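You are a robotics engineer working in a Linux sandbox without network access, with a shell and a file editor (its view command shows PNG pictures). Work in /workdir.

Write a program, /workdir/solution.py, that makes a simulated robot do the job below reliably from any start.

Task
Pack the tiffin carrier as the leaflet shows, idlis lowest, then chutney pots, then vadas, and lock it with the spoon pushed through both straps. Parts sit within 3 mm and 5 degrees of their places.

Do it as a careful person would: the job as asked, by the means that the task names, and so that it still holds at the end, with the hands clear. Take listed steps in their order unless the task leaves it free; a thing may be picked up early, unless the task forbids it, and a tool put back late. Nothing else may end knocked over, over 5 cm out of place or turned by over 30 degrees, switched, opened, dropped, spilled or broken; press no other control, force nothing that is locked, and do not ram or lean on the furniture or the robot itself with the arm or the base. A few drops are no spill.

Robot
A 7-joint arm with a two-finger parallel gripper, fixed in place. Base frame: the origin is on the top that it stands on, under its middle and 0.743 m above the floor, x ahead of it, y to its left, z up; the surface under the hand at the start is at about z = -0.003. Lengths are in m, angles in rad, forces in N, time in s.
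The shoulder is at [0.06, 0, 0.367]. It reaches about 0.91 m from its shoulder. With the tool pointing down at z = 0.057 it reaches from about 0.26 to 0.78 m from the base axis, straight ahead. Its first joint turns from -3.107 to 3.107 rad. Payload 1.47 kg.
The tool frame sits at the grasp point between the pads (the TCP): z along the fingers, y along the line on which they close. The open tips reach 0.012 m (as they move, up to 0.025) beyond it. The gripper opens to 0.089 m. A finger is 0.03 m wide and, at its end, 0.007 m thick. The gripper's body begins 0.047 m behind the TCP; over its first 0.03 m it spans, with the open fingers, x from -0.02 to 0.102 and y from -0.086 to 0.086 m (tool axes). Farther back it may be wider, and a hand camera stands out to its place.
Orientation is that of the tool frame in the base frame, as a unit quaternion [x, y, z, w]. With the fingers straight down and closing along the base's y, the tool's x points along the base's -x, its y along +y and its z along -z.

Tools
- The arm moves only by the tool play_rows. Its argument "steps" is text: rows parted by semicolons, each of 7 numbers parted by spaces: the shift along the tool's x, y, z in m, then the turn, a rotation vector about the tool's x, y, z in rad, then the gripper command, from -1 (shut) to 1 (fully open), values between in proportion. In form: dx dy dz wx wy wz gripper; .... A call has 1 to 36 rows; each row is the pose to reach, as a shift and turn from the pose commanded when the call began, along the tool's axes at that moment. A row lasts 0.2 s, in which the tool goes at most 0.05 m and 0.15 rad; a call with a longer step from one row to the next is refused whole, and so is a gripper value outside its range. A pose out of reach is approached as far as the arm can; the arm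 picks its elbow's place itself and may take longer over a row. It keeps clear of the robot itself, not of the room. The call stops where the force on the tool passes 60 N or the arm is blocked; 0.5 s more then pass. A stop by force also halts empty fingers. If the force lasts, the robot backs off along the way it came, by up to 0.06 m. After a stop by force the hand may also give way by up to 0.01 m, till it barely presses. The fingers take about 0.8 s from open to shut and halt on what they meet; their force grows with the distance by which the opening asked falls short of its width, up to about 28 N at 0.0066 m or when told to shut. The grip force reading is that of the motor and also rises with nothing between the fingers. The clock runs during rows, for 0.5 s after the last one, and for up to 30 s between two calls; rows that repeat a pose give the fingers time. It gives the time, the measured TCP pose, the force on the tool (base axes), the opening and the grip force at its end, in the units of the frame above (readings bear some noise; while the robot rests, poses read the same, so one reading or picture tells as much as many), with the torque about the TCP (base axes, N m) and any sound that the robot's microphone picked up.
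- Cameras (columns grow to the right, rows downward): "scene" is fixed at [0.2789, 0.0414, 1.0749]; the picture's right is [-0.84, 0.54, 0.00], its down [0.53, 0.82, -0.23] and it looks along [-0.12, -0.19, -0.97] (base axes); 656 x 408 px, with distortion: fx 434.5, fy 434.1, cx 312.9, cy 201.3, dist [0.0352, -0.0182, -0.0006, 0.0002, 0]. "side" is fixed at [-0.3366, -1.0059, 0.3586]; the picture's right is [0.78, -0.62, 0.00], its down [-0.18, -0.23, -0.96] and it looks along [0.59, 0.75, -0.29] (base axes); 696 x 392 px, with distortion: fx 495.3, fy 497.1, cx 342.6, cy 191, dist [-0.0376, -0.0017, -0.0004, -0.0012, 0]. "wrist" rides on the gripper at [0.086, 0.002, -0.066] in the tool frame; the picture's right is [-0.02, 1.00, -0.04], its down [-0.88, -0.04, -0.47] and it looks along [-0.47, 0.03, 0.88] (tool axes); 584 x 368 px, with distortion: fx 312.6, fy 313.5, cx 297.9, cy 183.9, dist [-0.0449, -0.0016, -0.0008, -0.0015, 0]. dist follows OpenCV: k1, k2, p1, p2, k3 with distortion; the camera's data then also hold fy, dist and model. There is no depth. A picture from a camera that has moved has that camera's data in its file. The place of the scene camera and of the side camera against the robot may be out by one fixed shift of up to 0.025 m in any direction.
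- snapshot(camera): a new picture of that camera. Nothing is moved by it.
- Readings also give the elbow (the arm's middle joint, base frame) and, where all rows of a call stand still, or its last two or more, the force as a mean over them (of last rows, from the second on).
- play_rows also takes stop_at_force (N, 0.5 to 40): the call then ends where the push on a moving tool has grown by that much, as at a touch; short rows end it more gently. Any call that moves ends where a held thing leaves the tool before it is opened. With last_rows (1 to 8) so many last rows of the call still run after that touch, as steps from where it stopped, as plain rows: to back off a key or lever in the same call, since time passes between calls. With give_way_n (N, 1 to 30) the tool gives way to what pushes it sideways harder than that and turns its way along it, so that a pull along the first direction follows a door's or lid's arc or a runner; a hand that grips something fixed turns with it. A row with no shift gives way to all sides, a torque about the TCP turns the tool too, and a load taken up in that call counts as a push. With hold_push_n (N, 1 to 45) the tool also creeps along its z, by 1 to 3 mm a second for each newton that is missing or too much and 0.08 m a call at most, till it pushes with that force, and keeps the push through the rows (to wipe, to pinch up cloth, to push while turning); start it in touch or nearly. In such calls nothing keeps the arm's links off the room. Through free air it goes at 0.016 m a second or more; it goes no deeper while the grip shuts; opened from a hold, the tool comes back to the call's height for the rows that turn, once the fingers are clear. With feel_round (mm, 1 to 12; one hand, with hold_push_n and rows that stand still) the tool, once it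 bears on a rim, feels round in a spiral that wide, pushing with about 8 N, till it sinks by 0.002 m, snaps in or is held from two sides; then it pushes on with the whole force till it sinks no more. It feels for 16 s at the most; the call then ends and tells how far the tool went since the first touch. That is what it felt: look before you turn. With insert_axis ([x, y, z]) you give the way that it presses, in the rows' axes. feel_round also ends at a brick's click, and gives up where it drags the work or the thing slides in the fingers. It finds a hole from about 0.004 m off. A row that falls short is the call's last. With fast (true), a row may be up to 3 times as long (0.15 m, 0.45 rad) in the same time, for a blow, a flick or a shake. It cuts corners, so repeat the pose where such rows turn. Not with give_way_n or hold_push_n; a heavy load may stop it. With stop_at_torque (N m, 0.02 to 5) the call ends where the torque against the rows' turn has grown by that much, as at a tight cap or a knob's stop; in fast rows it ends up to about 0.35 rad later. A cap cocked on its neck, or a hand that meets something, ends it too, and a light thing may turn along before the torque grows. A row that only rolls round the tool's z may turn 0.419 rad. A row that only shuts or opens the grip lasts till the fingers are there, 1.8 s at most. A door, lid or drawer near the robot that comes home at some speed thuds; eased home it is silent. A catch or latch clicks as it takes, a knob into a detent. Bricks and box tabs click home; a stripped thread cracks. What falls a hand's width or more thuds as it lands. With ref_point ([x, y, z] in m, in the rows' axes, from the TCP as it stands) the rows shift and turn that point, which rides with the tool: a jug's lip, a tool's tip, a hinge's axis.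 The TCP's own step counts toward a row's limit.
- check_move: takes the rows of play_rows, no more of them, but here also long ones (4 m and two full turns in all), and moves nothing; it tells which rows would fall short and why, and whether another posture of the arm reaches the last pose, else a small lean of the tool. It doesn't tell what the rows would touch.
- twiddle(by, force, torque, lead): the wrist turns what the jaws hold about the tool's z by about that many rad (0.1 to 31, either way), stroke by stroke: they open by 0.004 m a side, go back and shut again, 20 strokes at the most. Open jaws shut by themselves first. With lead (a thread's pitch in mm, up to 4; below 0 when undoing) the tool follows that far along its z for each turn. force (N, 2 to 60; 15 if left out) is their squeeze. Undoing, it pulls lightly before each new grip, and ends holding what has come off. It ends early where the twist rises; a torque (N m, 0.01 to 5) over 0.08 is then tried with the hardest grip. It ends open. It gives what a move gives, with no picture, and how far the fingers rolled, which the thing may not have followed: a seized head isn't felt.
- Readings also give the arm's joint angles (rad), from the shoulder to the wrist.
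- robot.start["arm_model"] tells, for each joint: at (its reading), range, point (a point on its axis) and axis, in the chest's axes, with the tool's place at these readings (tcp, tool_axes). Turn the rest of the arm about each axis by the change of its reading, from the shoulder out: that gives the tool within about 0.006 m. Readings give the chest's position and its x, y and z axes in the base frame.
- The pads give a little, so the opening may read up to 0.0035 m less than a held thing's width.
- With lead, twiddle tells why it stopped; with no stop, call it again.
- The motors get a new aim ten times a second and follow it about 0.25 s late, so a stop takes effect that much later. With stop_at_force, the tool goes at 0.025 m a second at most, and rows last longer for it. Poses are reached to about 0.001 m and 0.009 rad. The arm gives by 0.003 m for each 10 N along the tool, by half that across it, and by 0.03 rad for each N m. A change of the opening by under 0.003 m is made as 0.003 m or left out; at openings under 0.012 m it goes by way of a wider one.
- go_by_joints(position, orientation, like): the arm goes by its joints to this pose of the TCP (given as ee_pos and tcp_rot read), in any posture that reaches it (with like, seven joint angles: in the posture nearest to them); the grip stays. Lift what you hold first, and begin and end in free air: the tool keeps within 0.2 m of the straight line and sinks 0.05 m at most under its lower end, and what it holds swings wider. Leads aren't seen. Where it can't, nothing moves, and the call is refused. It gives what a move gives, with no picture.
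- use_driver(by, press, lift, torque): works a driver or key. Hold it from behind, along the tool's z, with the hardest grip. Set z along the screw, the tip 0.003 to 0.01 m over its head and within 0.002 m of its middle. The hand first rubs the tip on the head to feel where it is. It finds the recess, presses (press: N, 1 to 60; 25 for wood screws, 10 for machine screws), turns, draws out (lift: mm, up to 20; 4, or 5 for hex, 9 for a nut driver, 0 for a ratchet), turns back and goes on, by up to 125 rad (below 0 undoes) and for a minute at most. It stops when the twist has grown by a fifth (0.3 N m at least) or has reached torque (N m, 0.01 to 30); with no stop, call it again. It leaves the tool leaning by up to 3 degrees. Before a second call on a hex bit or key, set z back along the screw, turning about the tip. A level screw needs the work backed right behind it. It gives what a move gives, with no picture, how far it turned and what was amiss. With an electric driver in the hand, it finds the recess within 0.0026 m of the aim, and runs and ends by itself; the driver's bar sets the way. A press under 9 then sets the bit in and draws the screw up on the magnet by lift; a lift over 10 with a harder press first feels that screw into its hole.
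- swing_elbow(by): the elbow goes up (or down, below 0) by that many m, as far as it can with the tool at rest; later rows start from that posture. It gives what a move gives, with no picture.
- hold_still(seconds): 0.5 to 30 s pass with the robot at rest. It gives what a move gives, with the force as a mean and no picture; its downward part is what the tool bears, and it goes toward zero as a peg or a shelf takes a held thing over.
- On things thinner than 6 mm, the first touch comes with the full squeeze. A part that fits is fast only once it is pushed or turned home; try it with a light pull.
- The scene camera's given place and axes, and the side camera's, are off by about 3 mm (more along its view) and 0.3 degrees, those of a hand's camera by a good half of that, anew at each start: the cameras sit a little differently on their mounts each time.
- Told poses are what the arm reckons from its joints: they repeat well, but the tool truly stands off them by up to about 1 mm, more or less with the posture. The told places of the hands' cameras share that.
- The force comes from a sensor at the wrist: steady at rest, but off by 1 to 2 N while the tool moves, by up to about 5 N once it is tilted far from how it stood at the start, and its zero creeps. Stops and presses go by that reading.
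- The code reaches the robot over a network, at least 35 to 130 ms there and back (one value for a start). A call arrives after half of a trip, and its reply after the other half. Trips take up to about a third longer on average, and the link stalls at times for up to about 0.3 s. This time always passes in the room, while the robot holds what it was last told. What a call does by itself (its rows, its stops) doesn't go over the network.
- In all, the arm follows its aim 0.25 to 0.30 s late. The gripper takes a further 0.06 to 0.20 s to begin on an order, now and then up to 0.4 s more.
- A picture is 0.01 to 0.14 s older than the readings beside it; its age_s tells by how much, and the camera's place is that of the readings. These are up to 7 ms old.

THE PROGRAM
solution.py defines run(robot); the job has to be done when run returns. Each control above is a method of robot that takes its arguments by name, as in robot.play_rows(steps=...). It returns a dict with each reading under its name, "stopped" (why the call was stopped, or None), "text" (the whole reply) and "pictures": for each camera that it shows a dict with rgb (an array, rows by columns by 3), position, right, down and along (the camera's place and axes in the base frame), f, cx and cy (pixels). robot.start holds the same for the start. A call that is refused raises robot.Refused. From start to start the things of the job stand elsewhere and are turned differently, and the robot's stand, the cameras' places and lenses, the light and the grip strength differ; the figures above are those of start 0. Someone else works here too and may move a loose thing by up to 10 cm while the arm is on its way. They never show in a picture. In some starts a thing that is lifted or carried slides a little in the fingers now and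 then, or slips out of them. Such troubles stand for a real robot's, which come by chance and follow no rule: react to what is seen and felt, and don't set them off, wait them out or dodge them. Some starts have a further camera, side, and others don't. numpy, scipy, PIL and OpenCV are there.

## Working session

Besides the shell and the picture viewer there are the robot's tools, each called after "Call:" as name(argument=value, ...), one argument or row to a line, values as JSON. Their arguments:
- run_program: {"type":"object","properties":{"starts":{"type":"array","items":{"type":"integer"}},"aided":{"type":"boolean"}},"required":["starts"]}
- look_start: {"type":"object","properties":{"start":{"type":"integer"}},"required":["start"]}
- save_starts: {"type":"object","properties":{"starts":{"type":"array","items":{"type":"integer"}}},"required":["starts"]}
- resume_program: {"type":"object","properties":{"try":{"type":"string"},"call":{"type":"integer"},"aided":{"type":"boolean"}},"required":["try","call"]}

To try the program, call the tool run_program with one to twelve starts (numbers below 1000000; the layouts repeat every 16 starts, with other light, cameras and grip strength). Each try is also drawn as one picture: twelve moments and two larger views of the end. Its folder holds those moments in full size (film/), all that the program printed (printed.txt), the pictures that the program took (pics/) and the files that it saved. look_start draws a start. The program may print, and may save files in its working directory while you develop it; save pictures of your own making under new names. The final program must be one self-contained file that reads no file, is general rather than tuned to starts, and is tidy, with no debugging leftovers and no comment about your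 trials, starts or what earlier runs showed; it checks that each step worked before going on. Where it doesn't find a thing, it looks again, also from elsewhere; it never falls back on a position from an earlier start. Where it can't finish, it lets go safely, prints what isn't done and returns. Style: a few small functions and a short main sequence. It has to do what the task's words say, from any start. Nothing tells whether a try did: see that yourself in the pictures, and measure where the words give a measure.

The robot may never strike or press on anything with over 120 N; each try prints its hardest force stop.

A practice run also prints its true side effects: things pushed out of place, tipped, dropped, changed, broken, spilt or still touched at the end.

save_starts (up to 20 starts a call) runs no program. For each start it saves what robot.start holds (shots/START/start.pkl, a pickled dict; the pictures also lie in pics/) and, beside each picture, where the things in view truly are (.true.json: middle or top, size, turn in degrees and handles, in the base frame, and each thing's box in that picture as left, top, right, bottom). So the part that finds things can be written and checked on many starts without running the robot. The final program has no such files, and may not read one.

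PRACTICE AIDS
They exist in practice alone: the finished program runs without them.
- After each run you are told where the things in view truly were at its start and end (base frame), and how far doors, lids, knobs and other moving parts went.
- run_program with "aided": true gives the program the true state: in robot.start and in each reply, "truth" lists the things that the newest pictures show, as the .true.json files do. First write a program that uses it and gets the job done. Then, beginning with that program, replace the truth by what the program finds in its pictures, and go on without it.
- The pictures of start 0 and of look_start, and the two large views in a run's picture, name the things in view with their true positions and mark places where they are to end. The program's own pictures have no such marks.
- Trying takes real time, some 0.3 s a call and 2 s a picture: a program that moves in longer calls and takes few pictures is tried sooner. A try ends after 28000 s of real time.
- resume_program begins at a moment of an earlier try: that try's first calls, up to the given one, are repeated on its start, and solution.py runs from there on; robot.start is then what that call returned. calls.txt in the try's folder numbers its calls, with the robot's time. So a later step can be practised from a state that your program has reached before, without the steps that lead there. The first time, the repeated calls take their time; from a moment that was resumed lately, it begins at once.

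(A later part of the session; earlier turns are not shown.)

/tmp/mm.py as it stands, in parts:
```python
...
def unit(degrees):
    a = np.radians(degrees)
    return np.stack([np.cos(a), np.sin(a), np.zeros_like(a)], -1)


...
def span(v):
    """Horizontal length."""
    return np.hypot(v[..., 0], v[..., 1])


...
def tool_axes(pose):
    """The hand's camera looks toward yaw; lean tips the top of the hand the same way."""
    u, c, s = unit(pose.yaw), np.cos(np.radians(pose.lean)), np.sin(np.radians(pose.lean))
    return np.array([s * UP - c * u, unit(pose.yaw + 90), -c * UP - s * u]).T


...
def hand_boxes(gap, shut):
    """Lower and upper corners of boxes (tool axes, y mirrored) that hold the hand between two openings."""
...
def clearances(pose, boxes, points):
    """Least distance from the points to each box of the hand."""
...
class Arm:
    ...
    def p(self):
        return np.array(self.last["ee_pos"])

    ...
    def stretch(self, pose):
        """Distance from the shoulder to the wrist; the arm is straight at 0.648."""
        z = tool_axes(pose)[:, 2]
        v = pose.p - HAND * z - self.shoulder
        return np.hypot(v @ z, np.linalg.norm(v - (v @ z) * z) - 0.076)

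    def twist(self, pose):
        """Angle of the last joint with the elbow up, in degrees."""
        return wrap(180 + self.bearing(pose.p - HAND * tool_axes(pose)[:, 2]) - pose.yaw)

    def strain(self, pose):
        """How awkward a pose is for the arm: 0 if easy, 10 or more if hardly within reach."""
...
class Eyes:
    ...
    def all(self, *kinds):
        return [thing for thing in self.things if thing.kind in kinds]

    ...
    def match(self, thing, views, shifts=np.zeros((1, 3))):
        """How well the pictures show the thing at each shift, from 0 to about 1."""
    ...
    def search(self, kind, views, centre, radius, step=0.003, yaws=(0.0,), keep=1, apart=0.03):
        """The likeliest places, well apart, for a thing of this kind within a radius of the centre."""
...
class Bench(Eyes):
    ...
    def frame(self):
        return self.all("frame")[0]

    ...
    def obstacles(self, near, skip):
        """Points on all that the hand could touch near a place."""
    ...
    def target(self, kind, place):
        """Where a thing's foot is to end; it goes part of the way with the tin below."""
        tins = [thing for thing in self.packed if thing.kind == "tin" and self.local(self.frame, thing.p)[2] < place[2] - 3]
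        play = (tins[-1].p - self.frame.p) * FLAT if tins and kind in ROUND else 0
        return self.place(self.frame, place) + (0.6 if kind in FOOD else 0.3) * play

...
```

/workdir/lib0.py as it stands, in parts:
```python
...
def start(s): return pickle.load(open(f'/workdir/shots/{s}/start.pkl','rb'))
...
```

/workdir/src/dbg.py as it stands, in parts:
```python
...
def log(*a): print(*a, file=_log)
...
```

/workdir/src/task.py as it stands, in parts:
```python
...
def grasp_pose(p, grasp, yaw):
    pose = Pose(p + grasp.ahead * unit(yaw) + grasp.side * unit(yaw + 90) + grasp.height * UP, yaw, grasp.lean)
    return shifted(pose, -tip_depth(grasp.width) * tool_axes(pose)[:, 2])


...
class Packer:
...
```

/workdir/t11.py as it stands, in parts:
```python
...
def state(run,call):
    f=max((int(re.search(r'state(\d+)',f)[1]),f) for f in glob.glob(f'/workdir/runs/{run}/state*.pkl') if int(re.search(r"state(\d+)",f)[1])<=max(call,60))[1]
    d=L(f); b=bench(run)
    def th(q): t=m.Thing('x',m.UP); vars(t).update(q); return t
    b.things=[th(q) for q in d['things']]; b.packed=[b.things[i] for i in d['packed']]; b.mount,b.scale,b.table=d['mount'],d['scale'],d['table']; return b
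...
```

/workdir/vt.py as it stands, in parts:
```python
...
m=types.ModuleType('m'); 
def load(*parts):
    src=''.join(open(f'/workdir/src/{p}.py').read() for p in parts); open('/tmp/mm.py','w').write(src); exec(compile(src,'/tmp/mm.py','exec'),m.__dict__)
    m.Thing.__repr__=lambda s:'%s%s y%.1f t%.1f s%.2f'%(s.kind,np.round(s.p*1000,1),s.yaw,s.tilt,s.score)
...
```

View /tmp/a.png

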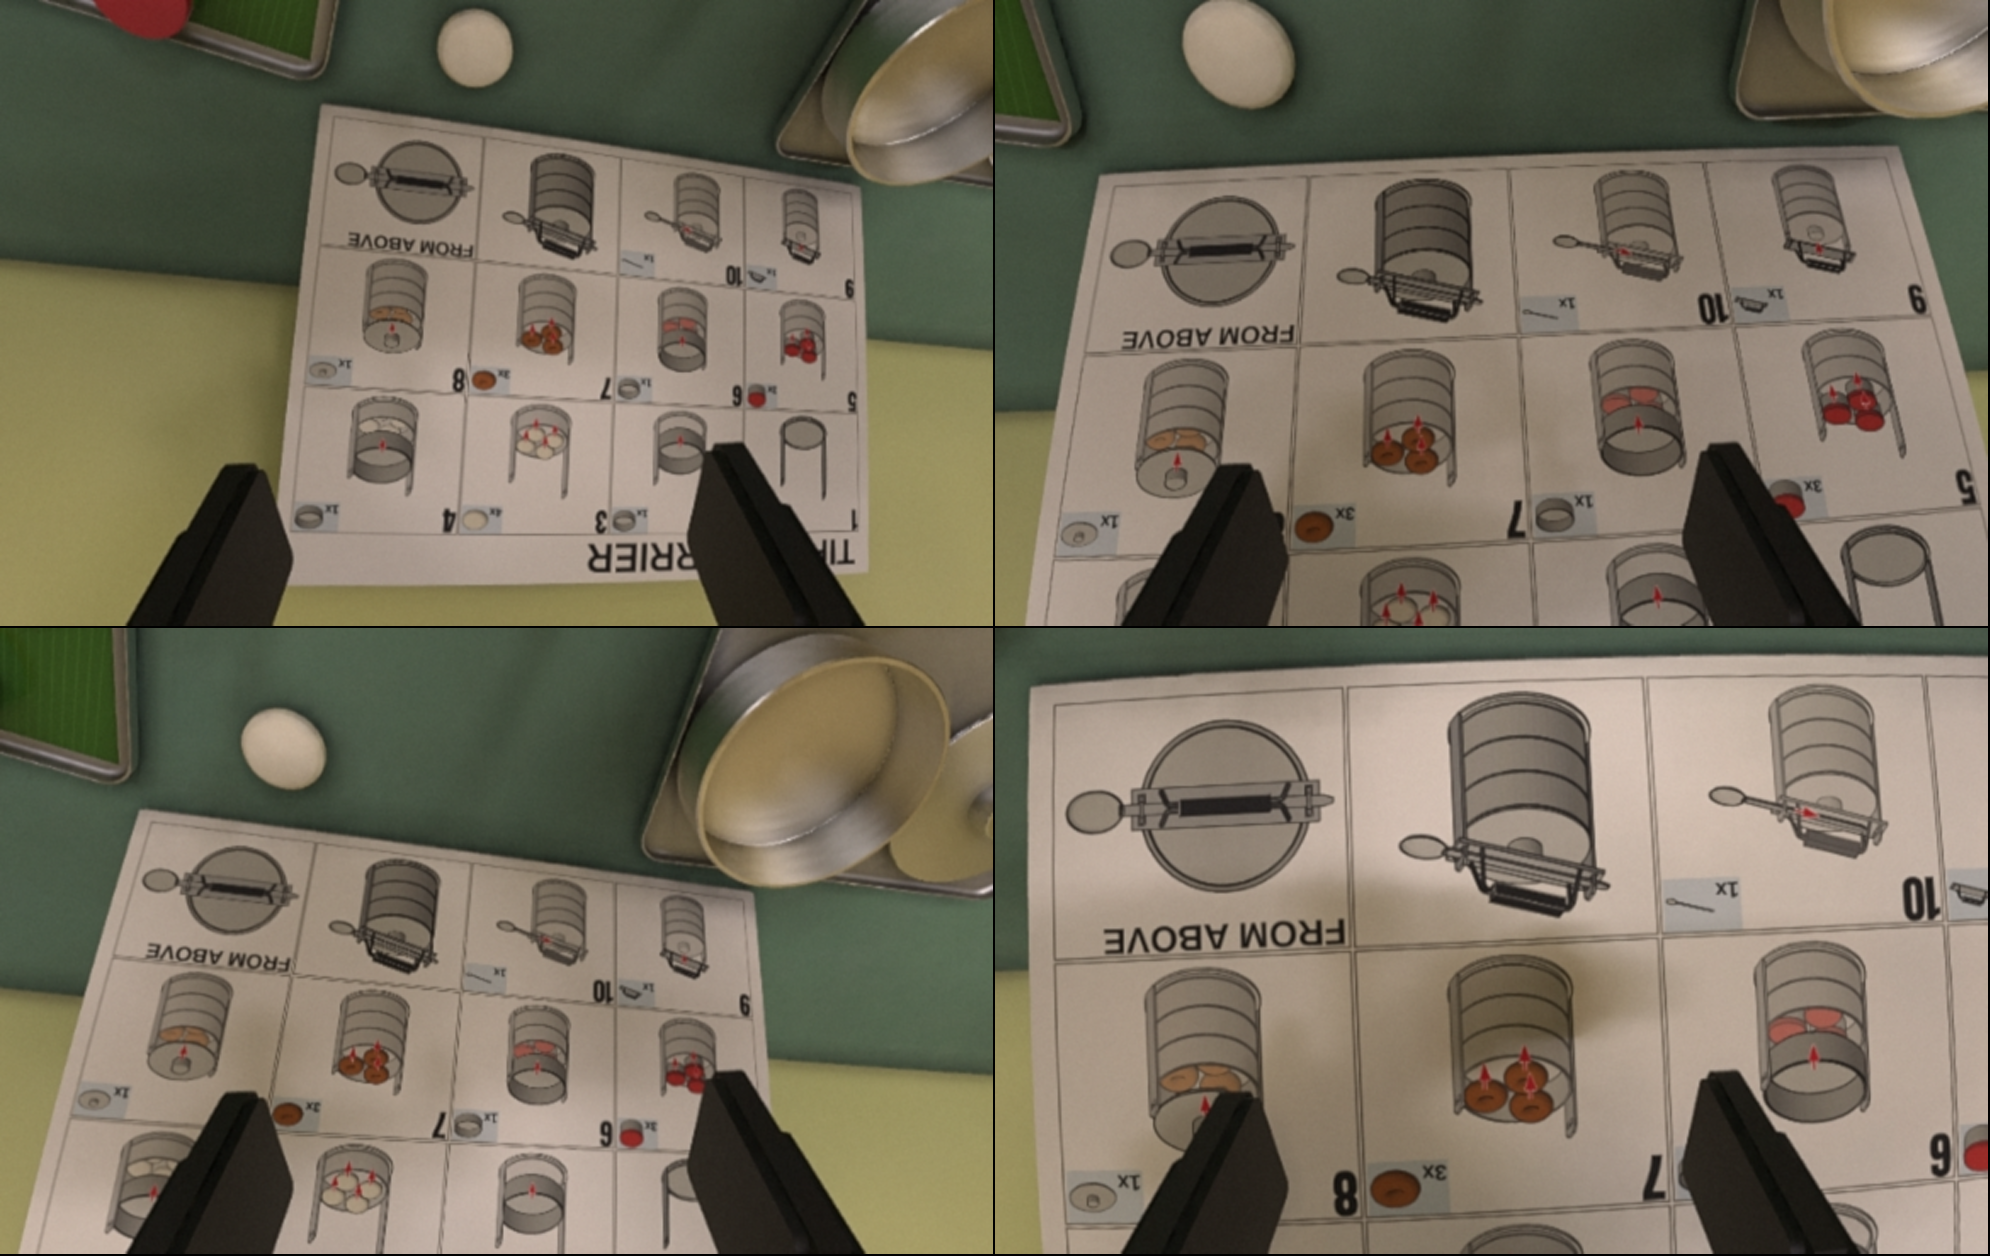

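```bash
cd /workdir; for s in 0 1 2 3 4 7 9 13; do echo "== $s $(grep -E '^scale' runs/019_start$s/log.txt | cut -c1-12) $(grep '^sides' runs/019_start$s/log.txt | sed 's/np.float64//g' | sed -E 's/([0-9]\.[0-9])[0-9]+/\1/g')"; awk '{if(match($0,/^   #[0-9]+/)) k=substr($0,5)+0; if($1=="PLAN"){p=substr($2,1,4)}; if($1=="seat")printf "%s:%.1f ",p,$2; if($1=="TROUBLE")printf "[#%d %s] ",k,substr($0,9,34)}' runs/019_start$s/log.txt; echo; grep -E "^PLAN (idli|spoon)" runs/019_start$s/log.txt | sed -E 's/\[[^]]*\] y[^c]*//; s/ +/ /g' | tr '\n' ';' | sed 's/PLAN //g; s/0\.0/./g' | cut -c1-520; echo; done
```

```text
== 0 scale 1.0742 sides {(91.7): (63.4), (271.7): (22.6)}
tin[:-0.4 tin[:0.0 tin[:0.2 lid[:0.4 hand:0.1 
idlic0.6 [.06 0. .06 6. .451] [130. .14 210. 0. ];idlic2.4 [ 0. 0. .066 12. .451] [ 80. .14 325. 0. ];idlic8.0 [-.06 0. .06 -6. .451] [110. .14 220. .14];idlic6.6 [.06 0. .054 0. .451] [135. .14 145. .14];spoonc22.7 [-0. 0. .086 0. .365] [180. .14 180. 0. ];

== 1 scale 0.9371 sides {(175.0): (9.3), (355.0): (213.1)}
tin[:-0.6 tin[:-0.2 tin[:-0.0 lid[:0.3 hand:1.3 [#647 out of reach] [#677 out of reach] [#707 out of reach] [#737 out of reach] [#765 out of reach] 
idlic1.4 [ .06 0. .059 12. .394] [135. .14 220. 0. ];idlic7.6 [ .06 0. .059 12. .394] [ 85. .14 325. .14];idlic17.1 [.06 0. .053 6. .394] [150. .14 25. .14];idlic31.9 [ -.06 0. .061 -14. .394] [305. .07 310. .14];spoonc9.3 [ .016 0. .09 -15. .319] [180. .07 180. 0. ];spoonc11.4 [-0. 0. .075 0. .319] [180. .07 180. 0. ];spoonc13.8 [-0. 0. .075 0. .319] [0. .07 0. 0. ];spoonc14.2 [-.022 0. .097 22. .319] [0. .14 0. 0. ];spoonc14.6 [-.033 0. .108 33. .319] [0. .14 0. 0. ];

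== 2 scale 1.0610 sides {(103.4): (30.3), (283.4): (24.3)}
tin[:0.7 tin[:0.8 [#417 stopped in row 15: the arm was blo] tin[:0.7 lid[:2.6 [#666 the frame is not to be found] [#723 the frame is not to be found] [#780 the frame is not to be found] [#837 the frame is not to be found] [#894 the frame is not to be found] 
idlic0.6 [.06 0. .059 6. .446] [170. .14 210. 0. ];idlic1.2 [.06 0. .059 6. .446] [115. .14 335. 0. ];idlic7.2 [-.06 0. .053 0. .446] [185. .14 215. .14];idlic18.7 [ .06 0. .074 20. .446] [185. .14 120. .14];

== 3 scale 1.0841 sides {(3.1): (46.7), (183.1): (330.8)}
tin[:-0.2 tin[:6.5 [#271 the tin does not seat] tin[:1.2 [#429 out of reach] tin[:0.8 lid[:4.1 [#672 the lid does not seat] lid[:4.0 [#724 the lid does not seat] lid[:1.2 hand:0.7 
idlic2.9 [.06 0. .054 0. .455] [120. .14 205. 0. ];idlic2.4 [ 0. 0. .069 -14. .455] [140. .14 145. 0. ];idlic8.4 [ 0. 0. .069 -14. .455] [120. .14 220. .14];idlic6.8 [.06 0. .054 0. .455] [135. .14 145. .14];spoonc51.9 [-0. 0. .087 0. .369] [180. .14 180. 0. ];

== 4 scale 0.9926 sides {(36.8): (252.8), (216.8): (18.1)}
tin[:-0.4 tin[:0.5 tin[:0.6 [#501 the vada is not where it was] lid[:0.8 hand:0.7 [#667 the frame is not to be found] 
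idlic1.1 [.06 0. .056 6. .417] [110. .14 215. 0. ];idlic6.2 [.06 0. .056 6. .417] [ 95. .14 335. .1 ];idlic6.9 [.06 0. .056 6. .417] [170. .14 30. .14];idlic8.9 [ 0. 0. .064 -14. .417] [ 65. .14 310. .1 ];spoonc18.2 [-0. 0. .079 0. .338] [180. .14 180. 0. ];spoonc18.2 [-0. 0. .079 0. .338] [180. .14 180. 0. ];

== 7 scale 0.9670 sides {(16.2): (22.2), (196.2): (17.1)}
tin[:0.2 tin[:1.0 [#411 the tin does not go in] tin[:1.6 lid[:1.0 hand:0.8 
idlic1.1 [.06 0. .055 6. .406] [135. .14 210. 0. ];idlic6.1 [.06 0. .055 6. .406] [110. .14 335. .1 ];idlic8.1 [.06 0. .055 6. .406] [120. .14 35. .14];idlic9.5 [ 0. 0. .063 -14. .406] [195. .14 320. .14];spoonc17.2 [-0. 0. .077 0. .329] [180. .14 180. 0. ];

== 9 scale 0.9260 sides {(130.4): (32.8), (310.4): (37.6)}
tin[:0.1 [#226 the idli is not where it was] tin[:0.8 tin[:1.5 [#633 the frame is not to be found] [#690 the frame is not to be found] [#747 the frame is not to be found] [#804 the frame is not to be found] [#861 the frame is not to be found] 
idlic1.4 [ .06 0. .059 12. .389] [210. .14 220. 0. ];idlic6.9 [ .06 0. .059 12. .389] [210. .14 320. .14];idlic13.1 [ .06 0. .059 12. .389] [210. .14 45. .14];idlic12.2 [ .06 0. .059 12. .389] [100. .07 140. .14];idlic10.1 [ .06 0. .059 12. .389] [110. .14 140. .14];

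== 13 scale 0.9805 sides {(94.8): (4.1), (274.8): (4.1)}
tin[:0.5 [#110 the idli is not between the finger] tin[:0.0 [#466 out of reach] [#488 out of reach] tin[:-0.3 lid[:1.9 hand:23.2 [#738 the handle does not seat] hand:2.3 [#834 the frame is not to be found] [#893 the frame is not to be found] [#994 the spoon is not where it was put] [#1024 something is in the way of the spo] [#1054 something is in the way of the spo] 
idlic0.9 [.06 0. .055 6. .412] [185. .14 210. 0. ];idlic0.9 [.06 0. .055 6. .412] [180. .14 210. 0. ];idlic5.8 [.06 0. .055 6. .412] [195. .14 335. .1 ];idlic7.2 [.06 0. .055 6. .412] [260. .14 30. .14];idlic6.9 [.06 0. .055 6. .412] [255. .14 150. .14];spoonc4.1 [-.022 0. .101 22. .333] [180. .14 180. 0. ];spoonc2.9 [-.022 0. .101 22. .333] [180. .14 180. 0. ];spoonc2.4 [-.022 0. .101 22. .333] [180. .14 180. 0. ];spoonc8.2 [ .016 0. .094 -15. .333] [0. .07 0. 0. ];spoonc1. [-.022 0. .101 22. .333] [180. .07 180. 
```

```bash
cd /workdir && for s in 0 2 3 9 13; do echo "== $s"; awk '{if($1=="PLAN")printf "| %s ",substr($2,1,1); if($2 ~ /^frame/ && ($1=="track"||$1=="LOST")){match($0,/ s-?0\.[0-9]+/); printf "%s ",substr($0,RSTART+4,2)}}' runs/019_start$s/log.txt | cut -c1-330; echo; done; cat t7.py
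```

```text
== 0
| t 35 26 34 | i 31 22 26 | i 26 26 27 | i 28 16 30 | i 27 23 31 | t 28 26 34 | p 29 27 31 | p 31 32 31 | p 22 09 27 | t 29 29 33 | v 32 31 33 | v 27 27 29 | v 26 06 23 | l 27 31 32 | h 10 13 16 | s 29 10 

== 2
| t 32 26 34 | i 29 21 31 | i 30 16 27 | i 25 08 24 | i 29 22 23 | t 28 28 32 | p 28 31 34 | p 28 26 31 | p 25 10 23 | t | t 26 27 29 | v 29 27 29 | v 27 29 28 | v 23 10 19 | l 23 26 26 | h 11 | h 04 | h 09 | h 09 | h 07 

== 3
| t 33 21 30 | i 21 21 25 | i 29 10 30 | i 28 06 30 | i 29 23 31 | t 25 23 | t 26 21 31 | p 27 23 33 | p 25 09 27 | p 33 | p 30 10 27 | t 20 23 27 | v 24 26 26 | v 20 09 25 | v 32 31 30 | l 20 23 | l 20 26 | l 23 29 23 | h 11 14 18 | s 19 

== 9
| t 32 25 33 | i 29 24 30 | i 32 27 32 | i 30 22 30 | i | i 31 28 33 | t 27 26 34 | p 26 24 33 | p 31 30 36 | p 27 13 30 | t 28 24 29 | v 34 34 29 | v 33 26 31 | v 37 32 34 | l 00 | l 00 | l 00 | l 00 | l 00 

== 13
| t 49 24 41 | i | i 26 22 32 | i 21 14 20 | i 24 14 27 | i 23 25 29 | t 24 25 37 | p 25 25 30 | p 23 15 25 | p 31 20 27 | t | t | t 25 26 31 | v 31 21 34 | v 23 25 20 | v 22 17 21 | l 26 30 29 | h 18 24 | h 18 16 12 | s 15 | s 13 | s 16 24 | s | s 

from vt import *
load('motion','shapes','vision','bench','task')
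for run in sys.argv[1:]:
    b=bench(run); p=m.Packer(b.arm.robot); p.bench=b; m.log=lambda a,c:print(run,np.array(list(c.values()))); p.choose_side()
    for kind,place in m.steps():
        t0=time.time(); loose=[t for t in b.all(kind) if t not in b.packed]
        plan=p.plan(loose,place); t=plan.thing
        print('%s c%.1f l%d a%.0f g%.0f d%.0f'%(kind,plan.cost,plan.grasp.lean,plan.grasp.ahead*1000,plan.spare*1000,plan.drop*1000),'%.0fs'%(time.time()-t0),end=' | ')
        t.p=b.target(kind,place); t.axes=b.frame.axes; b.packed.append(t)
    print()
```

```bash
cd /workdir && cat > t14.py <<'E'
from vt import *
load('motion','shapes','vision','bench','task')
import t11
for s in (0,2,3,4,7,9):
    run=f'019_start{s}'; b=t11.state(run,9999); p=m.Packer(b.arm.robot); p.bench=b
    lf=b.all('leaflet')[0]; print(s,'frame',b.frame,'leaflet',lf)
    plan=p.plan(b.all('spoon'),m.LOCKED); g=plan.grasp
    for name,P,yaw,sp in [('pick',plan.thing.p,plan.thing.yaw+plan.pick_turn,plan.spare)]+[(bk,b.target('spoon',m.LOCKED+bk*m.unit(0)),b.frame.yaw+plan.put_turn,.004) for bk in (0,80,165)]:
        pose=m.grasp_pose(P,g,yaw); c=m.clearances(pose,m.hand_boxes(g.width+sp,g.width),b.obstacles(P,plan.thing))
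        print('  ',name,'l',g.lean,pose.p*1000,'strain %.1f'%p.arm.strain(pose),'box',c.argmin(),'%.1f'%(c.min()*1000),'r%.3f st%.3f tw%.0f'%(m.span(pose.p-m.HAND*m.tool_axes(pose)[:,2]-p.arm.shoulder),p.arm.stretch(pose),p.arm.twist(pose)))
E
python3 t14.py
```

```text
0 frame frame[ 208.2 -242.6   -4.8] y-88.8 t0.0 s0.29 leaflet leaflet[ 427.4 -263.    -3.5] y-12.0 t0.0 s0.78
   pick l 0 [ 210.32 -350.24  271.49] strain 0.0 box 0 20.0 r0.381 st0.341 tw20
   0 l 0 [ 210.47 -353.2   187.04] strain 0.0 box 1 12.8 r0.384 st0.315 tw22
   80 l 0 [ 212.27 -439.12  187.04] strain 0.0 box 0 20.0 r0.465 st0.395 tw18
   165 l 0 [ 214.17 -530.42  187.04] strain 0.0 box 0 20.0 r0.552 st0.481 tw15
2 frame frame[ 314.  -266.9   -1.3] y-76.4 t0.0 s0.09 leaflet leaflet[ 534.2 -217.2   -0.7] y12.0 t0.0 s0.68
   pick l 0 [ 340.95 -640.08   36.05] strain 3.6 box 0 -1.3 r0.699 st0.629 tw-1
   0 l 0 [ 339.67 -373.1   188.52] strain 0.0 box 0 20.0 r0.466 st0.396 tw23
   80 l 0 [ 359.58 -455.61  188.52] strain 0.0 box 0 20.0 r0.545 st0.474 tw20
   165 l 0 [ 380.74 -543.28  188.52] strain 0.0 box 0 20.0 r0.631 st0.559 tw17
3 frame frame[249.7  10.2  -6.8] y3.7 t0.0 s0.19 leaflet leaflet[471.7   9.6  -6. ] y-3.0 t0.0 s0.75
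   pick l 0 [358.45  15.39 270.26] strain 0.0 box 0 20.0 r0.299 st0.269 tw0
   0 l 0 [361.12  17.38 186.54] strain 0.0 box 1 15.9 r0.302 st0.235 tw-0
   80 l 0 [447.68  22.94 186.54] strain 0.0 box 0 20.0 r0.388 st0.319 tw-0
   165 l 0 [539.64  28.85 186.54] strain 0.0 box 13 -2.1 r0.480 st0.410 tw-0
4 frame frame[ 364.3 -230.5   -9.2] y-143.9 t0.0 s0.17 leaflet leaflet[ 484.7 -179.8   -7.8] y9.0 t0.0 s0.77
   pick l 0 [ 282.74 -291.71  254.4 ] strain 0.1 box 0 20.0 r0.367 st0.321 tw91
   0 l 0 [ 281.65 -290.8   170.14] strain 0.1 box 1 12.8 r0.366 st0.294 tw91
   80 l 0 [ 217.5  -337.6   170.14] strain 0.1 box 0 20.0 r0.373 st0.301 tw79
   165 l 0 [ 149.33 -387.33  170.14] strain 0.1 box 0 20.0 r0.398 st0.325 tw67
7 frame frame[ 493.7 -213.7   -5.1] y-164.0 t0.0 s0.26 leaflet leaflet[ 484.6 -403.2   -4.5] y-84.0 t0.0 s0.81
   pick l 0 [ 399.73 -239.73  255.29] strain 0.1 box 0 20.0 r0.416 st0.366 tw-50
   0 l 0 [ 397.98 -241.13  170.22] strain 0.1 box 1 11.0 r0.415 st0.343 tw-52
   80 l 0 [ 323.62 -262.47  170.22] strain 0.1 box 0 20.0 r0.372 st0.300 tw-61
   165 l 0 [ 244.61 -285.14  170.22] strain 0.1 box 0 20.0 r0.340 st0.268 tw-73
9 frame frame[ 343.1 -365.4   -0.8] y130.4 t0.0 s0.00 leaflet leaflet[ 513.3 -355.7   -0.2] y3.0 t0.0 s0.72
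   pick l 0 [233.96  17.71  35.83] strain 18.4 box 0 -0.6 r0.175 st0.130 tw99
   0 l 0 [ 281.33 -292.72  168.2 ] strain 0.0 box 1 17.2 r0.367 st0.295 tw-3
   80 l 0 [ 233.33 -236.29  168.2 ] strain 0.0 box 0 20.0 r0.293 st0.222 tw-4
   165 l 0 [ 182.33 -176.33  168.2 ] strain 0.3 box 0 20.0 r0.215 st0.147 tw-6
```

```bash
cd /workdir && W=210 ./lg 019_start2 413 417 | sed -E 's/ M \[[^]]*\]//'; echo; W=250 ./lg 019_start3 423 429 | grep -v track| sed -E 's/ M \[[^]]*\]//'; echo;  W=230 ./lg 019_start13 458 466| sed -E 's/ M \[[^]]*\]//' | grep -v track; python3 -c "
from lib0 import *
a=start(0)['arm_model']; print(np.round(a['range'],2).tolist())"
```

```text
 #413 hold t583 [250.8 115.2 152.1] y160.1 l-0.1 r0.1 F [-0.67, 0.19, -0.08] g88.8/0.1 
 #414 snap s063
track tin[229.1 55.3 3.5] y0.0 t0.0 s0.38 by [0.2 0.5 0.1] ERR [ 0.1 -0.7 -0.5] tilt0
 #415 play 1 t584 [250.8 115.3 152.1] y160.1 l-0.1 r0.1 F [-0.68, 0.25, -0.08] g16.8/0.0 q [ 0.2 -0.6 0.6 3.1 0.5 0.6 0.6] 
 #416 play 1 t585 [250.8 115.3 152.1] y160.1 l-0.1 r0.1 F [-0.7, 0.4, -0.1] g16.8/0.0 q [ 0.2 -0.6 0.6 3.1 0.5 0.6 0.6] 
 #417 play 15 stop_at=4 t588 [250.8 115.1 91.5] y160.1 l-0.1 r0.1 F [-0.8, 0.0, 0.1] g16.8/0.1 q [ 0.1 -0.1 0.6 3.1 0.5 0.2 0.6] stopped in row 15: the arm was blocked (arm near the robot's
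TROUBLE stopped in row 15: the arm was blocked (arm near the robot's body)

 #423 go_b t609 [337.9 -33.4 329.6] y92.9 l-14.1 r0.2 F [0.2, 0.0, -1.0] g49.7/28.0 q [-1.1 -0.8 0.6 2.5 0.6 1.5 0.7] 
 #424 check_move every row is in reach
 #425 play 5 t611 [250.6 -24. 251.7] y92.9 l-14.0 r-0.0 F [0.2, 0.4, -1.0] g49.7/27.4 q [-1.2 -1.2 0.7 2.9 0.8 1.6 0.4] 
 #426 hold t612 [250.8 -23.9 251.8] y92.9 l-14.0 r0.1 F [0.12, 0.29, -0.91] g49.7/27.8 
 #427 snap s068
 #428 play 1 t613 [250.1 -23.6 251.9] y92.9 l-14.0 r0.1 F [0.2, 0.1, -0.7] g49.7/27.2 q [-1.2 -1.2 0.7 2.9 0.8 1.7 0.4] 
 #429 play 16 stop_at=4 t616 [249.9 -22.5 209.4] y92.9 l-14.0 r0.1 F [0.2, 0.1, -0.6] g49.7/27.5 q [-1.2 -1.2 0.9 3. 0.9 1.5 0.4] out of reach, approached as far as the arm can
TROUBLE out of reach

 #458 play 6 t703 [378.6 -23.1 250.4] y-174.4 l12.1 r0.2 F [0.6, -0.4, -0.6] g49.0/0.1 q [ 0.9 -0.9 -1. 2.8 -0.9 1. 0.5] 
 #459 play 1 t704 [378.7 -23.1 250.3] y-174.5 l11.9 r0.2 F [0.42, -0.4, -0.61] g88.9/0.1 q [ 0.9 -0.9 -1. 2.8 -0.9 1. 0.5] 
 #460 hold t705 [378.7 -23.1 250.3] y-174.5 l11.9 r0.2 F [0.41, -0.36, -0.63] g88.9/0.1 
 #461 snap s071
RESULT pot seen [-0.6 -0.8 0. ] 1.0 TRUE [-0.8 0.6 -0.9] 1.4 tilt0
STATE 461
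PLAN tin[214. -99.3 -6.4] y-0.0 t0.0 s0.35 c0.1 [-0. 0.0588 0.0201 0. 0.0029] [180. 0.014 230. 0. ]
 #462 play 4 t707 [378.5 -23.4 329.7] y-174.5 l12.1 r0.2 F [0.5, -0.2, -0.5] g88.9/0.1 q [ 0.9 -1. -0.8 2.6 -0.7 1.2 0.5] 
 #463 go_b t711 [ 256. -200.7 330.3] y-179.8 l0.1 r0.2 F [0.2, -0.5, -0.2] g88.9/0.0 q [-1.5 -0.8 0.6 2.6 0.4 1.3 -1.2] 
 #464 check_move every row is in reach
 #465 play 5 t712 [ 213.6 -157.7 250.4] y-179.8 l-0.0 r0.2 F [0.4, -0.5, -0.3] g88.9/0.1 q [-1.4 -1. 0.6 2.9 0.5 1.2 -1.2] 
 #466 play 5 t714 [ 214.4 -158.1 180.1] y-179.8 l-0.0 r0.1 F [0.1, -0.3, -0.3] g88.9/0.1 q [-1.3 -0.8 0.7 3. 0.7 0.9 -1.2] out of reach, approached as far as the arm can
TROUBLE out of reach
[[-3.05, 3.05], [-2.02, 2.06], [-3.05, 3.05], [-0.05, 3.16], [-3.05, 3.05], [-1.66, 3.11], [-3.05, 3.05]]
```

```bash
cd /workdir && ./sq 019; ./sq2 019_start13 019_start3 | cut -c1-330; cat runs/019_start13/printed.txt | tail -12 | cut -c1-400; grep -h -i -o -E ".{60}(dent|broken|spoil).{80}" runs/0*/printed.txt runs/0*/calls.txt | head
```

```text
0: i2:-0.4/2.7 i3:-0.7/11.2 i2:-0.7/3.6 i3:-0.7/3.4 v2:-0.6/4.6 v3:-2.1/3.9 v2:-0.6/4.3
1: i3:-2.2/2.5 i4:-2.2/4.5 i4:-1.8/2.9 i4:-3.0/2.7 v3:-2.0/4.0 v1:+0.4/3.3 v2:+0.0/3.2
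2: i3:-2.4/19.3 i6:-3.7/22.0 i4:-3.7/18.8 i5:-4.7/3.4 v1:-0.4/2.8 v3:-2.4/3.1 v2:-0.7/4.6
3: i3:-1.1/14.0 i2:-1.1/3.6 i2:-0.7/3.6 i2:-0.7/3.0 v1:+0.4/3.9 v2:-1.0/2.5 v1:-0.2/2.4
4: i2:-0.9/14.6 i2:-0.9/3.7 i2:-0.9/9.8 i2:-1.4/3.3 v2:-0.6/3.0 v1:+0.0/3.3 v1:+0.5/3.3
7: i3:-0.8/9.0 i2:-0.8/3.7 i3:-0.8/10.0 i3:-1.2/18.5 v2:-1.0/3.3 v2:-1.4/2.7 v2:-0.3/4.1
9: i3:-2.2/10.6 i4:-2.2/3.3 i5:-2.5/5.2 i3:-2.2/3.7 v4:-3.2/4.5 v2:-1.5/4.2 v3:-1.2/3.6
13: i4:-2.1/9.2 i6:-4.3/11.9 i7:-5.1/22.6 i3:-2.1/4.3 i2:-1.3/2.3 v3:-2.8/4.0 v2:-0.9/3.4 v2:-1.6/3.8
start13 #98 w41.2 a6 h5.5 l6 p40.3/1.2 h40.3/0.8 p44.5/0.0 p39.9/2.0 h39.9/1.3 p42.9/0.0 p39.5/5.3 h47.5/0.2 p42.9/0.1 p39.1/9.2 h39.1/5.3 h38.4/0.5 p43.7/0.0 h43.7/0.0 p43.7/0.0 p43.7/0.0 p88.5/0.1 p88.5/0.1 g88.5/0.1
start13 #141 w41.2 a6 h5.5 l6 p40.3/0.0 h40.3/0.0 p44.5/0.0 p39.5/0.0 h39.5/0.0 p43.7/0.0 p38.0/0.5 h38.0/1.2 p42.2/0.1 p38.0/1.4 h38.0/1.4 p40.3/0.0 p36.9/11.9 h37.2/2.0 p39.5/0.0 p36.9/4.8 h36.9/4.4 h36.9/4.9 p36.9/4.2 p36.9/4.2 g36.9/4.5 p36.9/4.3 h36.9/4.3 p36.9/4.6 p36.9/4.6 h36.9/4.0 p36.9/4.4 p36.9/4.6 p42.2/0.0
start13 #193 w41.2 a6 h5.5 l6 p40.3/0.5 h40.3/0.4 p44.1/0.1 p38.8/0.0 h38.8/0.3 p42.9/0.0 p38.4/1.1 h38.4/1.8 p42.6/0.0 p39.5/0.0 h37.6/2.0 p40.7/0.0 p38.8/0.0 h36.9/2.1 p40.3/0.1 p35.3/22.6 h36.9/1.2 p40.3/0.1 p36.1/3.6 h36.1/3.9 h36.1/3.8 p36.1/4.1 p36.1/3.9 g36.1/3.7 p36.1/4.1 h36.1/3.7 p36.1/4.0 p36.1/3.6 h36.1/4.0 p36.1/3.9
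start13 #248 w41.2 a6 h5.5 l6 p40.7/0.0 h40.7/0.0 p44.8/0.1 p39.5/1.1 h39.5/1.2 p43.7/0.1 p39.1/4.2 h39.1/4.0 h39.1/3.7 p39.1/3.7 p39.1/4.1 g39.1/3.7 p39.1/3.7 h39.1/3.5 p39.1/3.7 p39.1/3.6 h39.1/3.7 p39.1/4.3 p39.1/3.7 p43.7/0.2
start13 #291 w41.2 a6 h5.5 l6 p40.3/1.2 h40.3/0.9 p44.1/0.2 p39.9/1.5 h39.9/2.3 h39.9/1.1 p39.9/1.9 p39.9/1.0 g39.9/1.3 p39.9/1.8 h39.9/1.4 p39.9/1.9 p39.9/0.6 h39.9/1.8 p39.9/1.5 p39.9/1.7 p44.8/0.0
_start3 #87 w45.5 a6 h5.4 l0 p44.8/0.7 h44.8/0.9 p48.6/0.1 p44.8/1.4 h44.8/1.2 p47.3/0.1 p43.0/14.0 h44.4/2.7 h44.4/2.4 p44.4/2.3 p44.4/1.9 g44.4/1.9 p44.4/1.8 p44.4/2.2 h44.4/2.0 p44.4/2.2 p44.4/2.7 h44.4/2.7 p44.4/2.3 p44.4/2.9 p48.6/0.0
_start3 #132 w45.5 a0 h6.9 l-14 p45.1/0.4 h45.1/0.2 p49.3/0.1 p44.8/2.8 h44.4/3.3 h44.4/3.0 p44.8/3.6 p44.8/3.4 p44.8/3.0 g44.4/3.1 p44.4/2.6 p44.4/3.3 h44.4/3.3 p44.4/3.6 p44.4/3.5 h44.4/3.4 p44.4/3.3 p44.4/2.6 p49.3/0.1
_start3 #174 w45.5 a0 h6.9 l-14 p45.1/0.4 h45.1/0.4 p49.3/0.1 p44.8/3.2 h44.8/3.1 h44.8/3.5 p44.8/3.2 p44.4/2.6 g44.4/3.0 p44.4/2.4 p44.4/2.9 h44.4/2.9 p44.4/2.7 p44.4/2.3 h44.4/2.1 p44.4/3.6 p44.4/2.8 p49.3/0.1
_start3 #215 w45.5 a6 h5.4 l0 p45.1/0.5 h45.1/0.1 p49.3/0.1 p44.8/2.0 h44.8/2.4 h44.8/2.3 p44.8/3.0 p44.8/2.0 g44.8/2.3 p44.8/2.9 p44.8/2.3 h44.8/2.7 p44.8/2.5 p44.8/2.9 h44.8/2.7 p44.8/2.2 p44.8/2.5 p50.0/0.1
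Starting over with the spoon: something is in the way of the spoon
Traceback (most recent call last):
  File "solution.py", line 1121, in run
    try: _run(SPY)
         ~~~~^^^^^
  File "solution.py", line 1089, in run
    packer.pack(kind, place)
    ~~~~~~~~~~~^^^^^^^^^^^^^
  File "solution.py", line 1080, in pack
    raise Trouble(f"the {kind} does not get into place")
<run_path>.Trouble: the spoon does not get into place
```

```bash
cd /workdir && cat > sl <<'E'
#!/usr/bin/env python3
import sys,glob,re
for d in sorted(glob.glob(f'/workdir/runs/{sys.argv[1]}*'),key=lambda s:int(s.split('start')[1])):
    for seg in open(d+'/log.txt').read().split('\nPLAN ')[1:]:
        k=re.match(r'\w+',seg)[0]
        if re.search(sys.argv[2],seg):
            L=seg.split('\n'); g=re.search(r' c\S+ \[(.*?)\]',L[0])[1].split(); o=[]
            for l in L:
                if re.match('(track|LOST) '+k,l) and 'ERR' in l: x=re.search(r' t(\S+) s(\S+) by (\[.*?\]) ERR (.*)',l); o.append('%s t%s s%s by%s E%s'%(l[0],x[1],x[2][2:],x[3],x[4]))
                if l[:4] in('SLID','seat','TROU'): o.append(l[:9])
            print(re.sub(' +',' ',' '.join([d.split('start')[1],re.search(r'#\d+',seg)[0],k,'l'+g[3],'|',' | '.join(o[1:])])).replace('[ ','[').replace(' ]',']').replace('0.','.'))
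E
chmod +x sl; ./sl 019 'SLID|not seat'
```

```text
1 #522 vada l2. | t t.0 s66 by[.3 .1 -.1] E[-.3 -.5 .7] tilt0 | t t.0 s61 by[.2 .1 -.] E[-.2 -.5 .7] tilt0 | t t.3 s56 by[1.5 -.1 -.] E[1.3 -.2 .6] tilt0 | t t.3 s48 by[-3.7 -2.7 -.] E[-2.6 -2.6 1.2] tilt0 | SLID | t t.3 s48 by[.1 -.1 -.3] E[-2.5 -2.7 .9] tilt0 | t t.0 s69 by[1.8 3.5 -.] E[-.6 1.2 -.3] tilt0
3 #161 idli l-14. | t t.0 s59 by[-. -.1 .1] E[-.2 -. -.8] tilt0 | t t.0 s54 by[-1.5 2.2 -.] E[-1.6 2.2 -.8] tilt0 | t t.1 s43 by[1.7 1.9 -.] E[-.1 -.7 -.1] tilt0 | SLID | t t.1 s51 by[1.8 1.5 2.] E[1.7 .8 1.9] tilt0 | t t.1 s42 by[.7 -. -.] E[2.4 1.1 1.6] tilt0 | t t.0 s47 by[4.5 -4.4 -.] E[3.7 1.8 -.6] tilt0
3 #243 tin l. | t t.0 s39 by[.1 -.1 .] E[.1 -.2 .1] tilt0 | t t.0 s34 by[.9 -1.2 -.] E[1. -.5 .1] tilt0 | t t.2 s31 by[.1 -.1 -.1] E[.8 -.8 -.1] tilt0 | t t.0 s26 by[.7 .1 .] E[1.2 -1.3 -.4] tilt0 | t t.1 s17 by[4.1 .2 -.] E[4.5 -.8 5.9] tilt0 | SLID | t t.2 s19 by[.1 -.1 -.1] E[4.6 -.9 5.8] tilt0 | L t.0 s15 by[-1.5 .8 .] E[-.5 -.3 -.5] tilt0 | seat 6.51 | TROUBLE t
3 #644 lid l-15. | t t.0 s43 by[-. -. .] E[-.2 -.2 .1] tilt0 | t t.0 s40 by[.1 -1.9 .] E[-.2 -2.1 .1] tilt0 | t t.1 s43 by[.1 .1 .2] E[-2.4 -.4 -.5] tilt0 | t t.1 s46 by[-. .4 .] E[-2.4 -.7 .2] tilt0 | seat 4.06 | TROUBLE t
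3 #697 lid l-15. | t t.0 s42 by[.1 . .] E[-.6 -1.1 .] tilt0 | t t.0 s44 by[.2 -.3 .2] E[-.4 -1.3 .2] tilt0 | t t.2 s48 by[.1 -.3 .1] E[-. -1.2 .7] tilt0 | t t.2 s41 by[-.1 .1 .1] E[-.4 -.5 .2] tilt0 | seat 3.96 | TROUBLE t
4 #38 tin l. | t t.0 s47 by[. .1 .2] E[.2 -.2 .4] tilt0 | t t.0 s45 by[.3 1. .2] E[.5 -.1 .6] tilt0 | t t.5 s26 by[.6 2. -.] E[1.1 2.1 1.1] tilt0 | SLID | t t.8 s29 by[-.5 -.8 -.8] E[.7 1.3 .3] tilt0 | t t.7 s18 by[-.1 -1.6 -.] E[-.2 -.8 -.] tilt0 | seat -.4 | t t.0 s32 by[-.7 1. .] E[.3 .6 .2] tilt0
7 #243 tin l12. | t t.0 s34 by[-. .1 .1] E[.7 -.1 .7] tilt0 | t t.0 s24 by[-1. .1 .] E[-1.3 -2. .7] tilt1 | t t.1 s25 by[3. -1.2 .1] E[1. -.9 1.8] tilt1 | SLID | t t.6 s28 by[-.4 .3 -.] E[.6 -.6 1.8] tilt1 | L t.0 s19 by[1. .3 .] E[.7 -.5 .8] tilt0 | t t.5 s25 by[-1. -1.1 .1] E[-.3 -1.8 1.] tilt1 | L t.0 s17 by[-. 1. .] E[-.8 -.5 .8] tilt0 | seat .98 | L t.0 s18 by[.5 -.5 -.] E[-.1 -2. .8] tilt0 | t t.0 s32 by[.3 1.7 .] E[.1 .2 -.2] tilt0
7 #387 tin l33. | t t.0 s42 by[-. . .3] E[.2 .2 .9] tilt0 | t t.0 s33 by[-3.1 3. .1] E[1.1 .1 1.] tilt1 | t t.4 s27 by[-3.2 -. -.] E[-1.9 .2 .1] tilt1 | SLID | t t.9 s36 by[-.4 -1.5 -1.9] E[-2.4 -1.3 -1.8] tilt1 | L t.0 s13 by[-1. -2.4 .] E[-1. -1.4 -.1] tilt0 | TROUBLE t
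7 #552 vada l2. | t t.0 s74 by[-.2 -.2 -.1] E[-.4 -.7 .4] tilt0 | t t.0 s68 by[. -.2 -.1] E[-1.4 -1. .3] tilt0 | t t.1 s48 by[2.3 .6 .] E[2.4 .6 .7] tilt0 | SLID | t t.1 s50 by[-.1 1.5 1.1] E[2.3 2.1 1.8] tilt0 | t t.1 s51 by[2.2 -2. .] E[4.6 .1 1.7] tilt0 | SLID | t t.1 s52 by[-.1 -.1 -.4] E[4.5 . 1.4] tilt0 | t t.0 s67 by[-5.3 .6 -.] E[-.5 .1 -.1] tilt0
13 #180 idli l6. | t t.0 s66 by[.2 .2 .1] E[.3 1. -2.3] tilt0 | t t.0 s39 by[-2. -1.8 .] E[-2.8 -.8 -1.3] tilt1 | t t.3 s38 by[-2.1 2.5 -.] E[-2.3 -.2 -1.7] tilt1 | SLID | t t.3 s40 by[. -.2 -.3] E[-2.3 -.4 -2.] tilt1 | t t.2 s43 by[3.1 .3 -.] E[.4 .3 -1.7] tilt1 | SLID | t t.2 s48 by[-1.1 -.2 -.5] E[-.7 .2 -2.2] tilt1 | t t.0 s45 by[.7 -1. .] E[3.2 -1.1 -1.7] tilt1
13 #390 pot l6. | t t.0 s74 by[.3 .3 -.1] E[2.1 .8 .6] tilt0 | t t.0 s57 by[.9 -1.6 -.] E[3. 1.2 .6] tilt0 | t t.2 s63 by[-.4 -.2 -.] E[1.3 1.7 .9] tilt0 | t t.3 s59 by[2. 1.2 -.] E[3.1 3.8 1.6] tilt0 | SLID | t t.3 s57 by[-.4 -.4 -.6] E[2.7 3.4 1.] tilt0 | t t.0 s73 by[-1.9 -4.4 -.] E[.6 -1. -1.5] tilt0
13 #710 handle l. | t t.0 s43 by[.2 .2 -.] E[.2 -.2 -2.4] tilt0 dyaw-.1 | t t.0 s40 by[.7 -.3 -.1] E[.9 -.5 -2.5] tilt0 dyaw.3 | t t.2 s35 by[.2 -. -.1] E[-.7 -1.2 -.9] tilt1 dyaw.5 | t t.2 s36 by[. . -.1] E[-.8 -1.1 -1.] tilt1 dyaw.6 | seat 23.2 | TROUBLE t
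```

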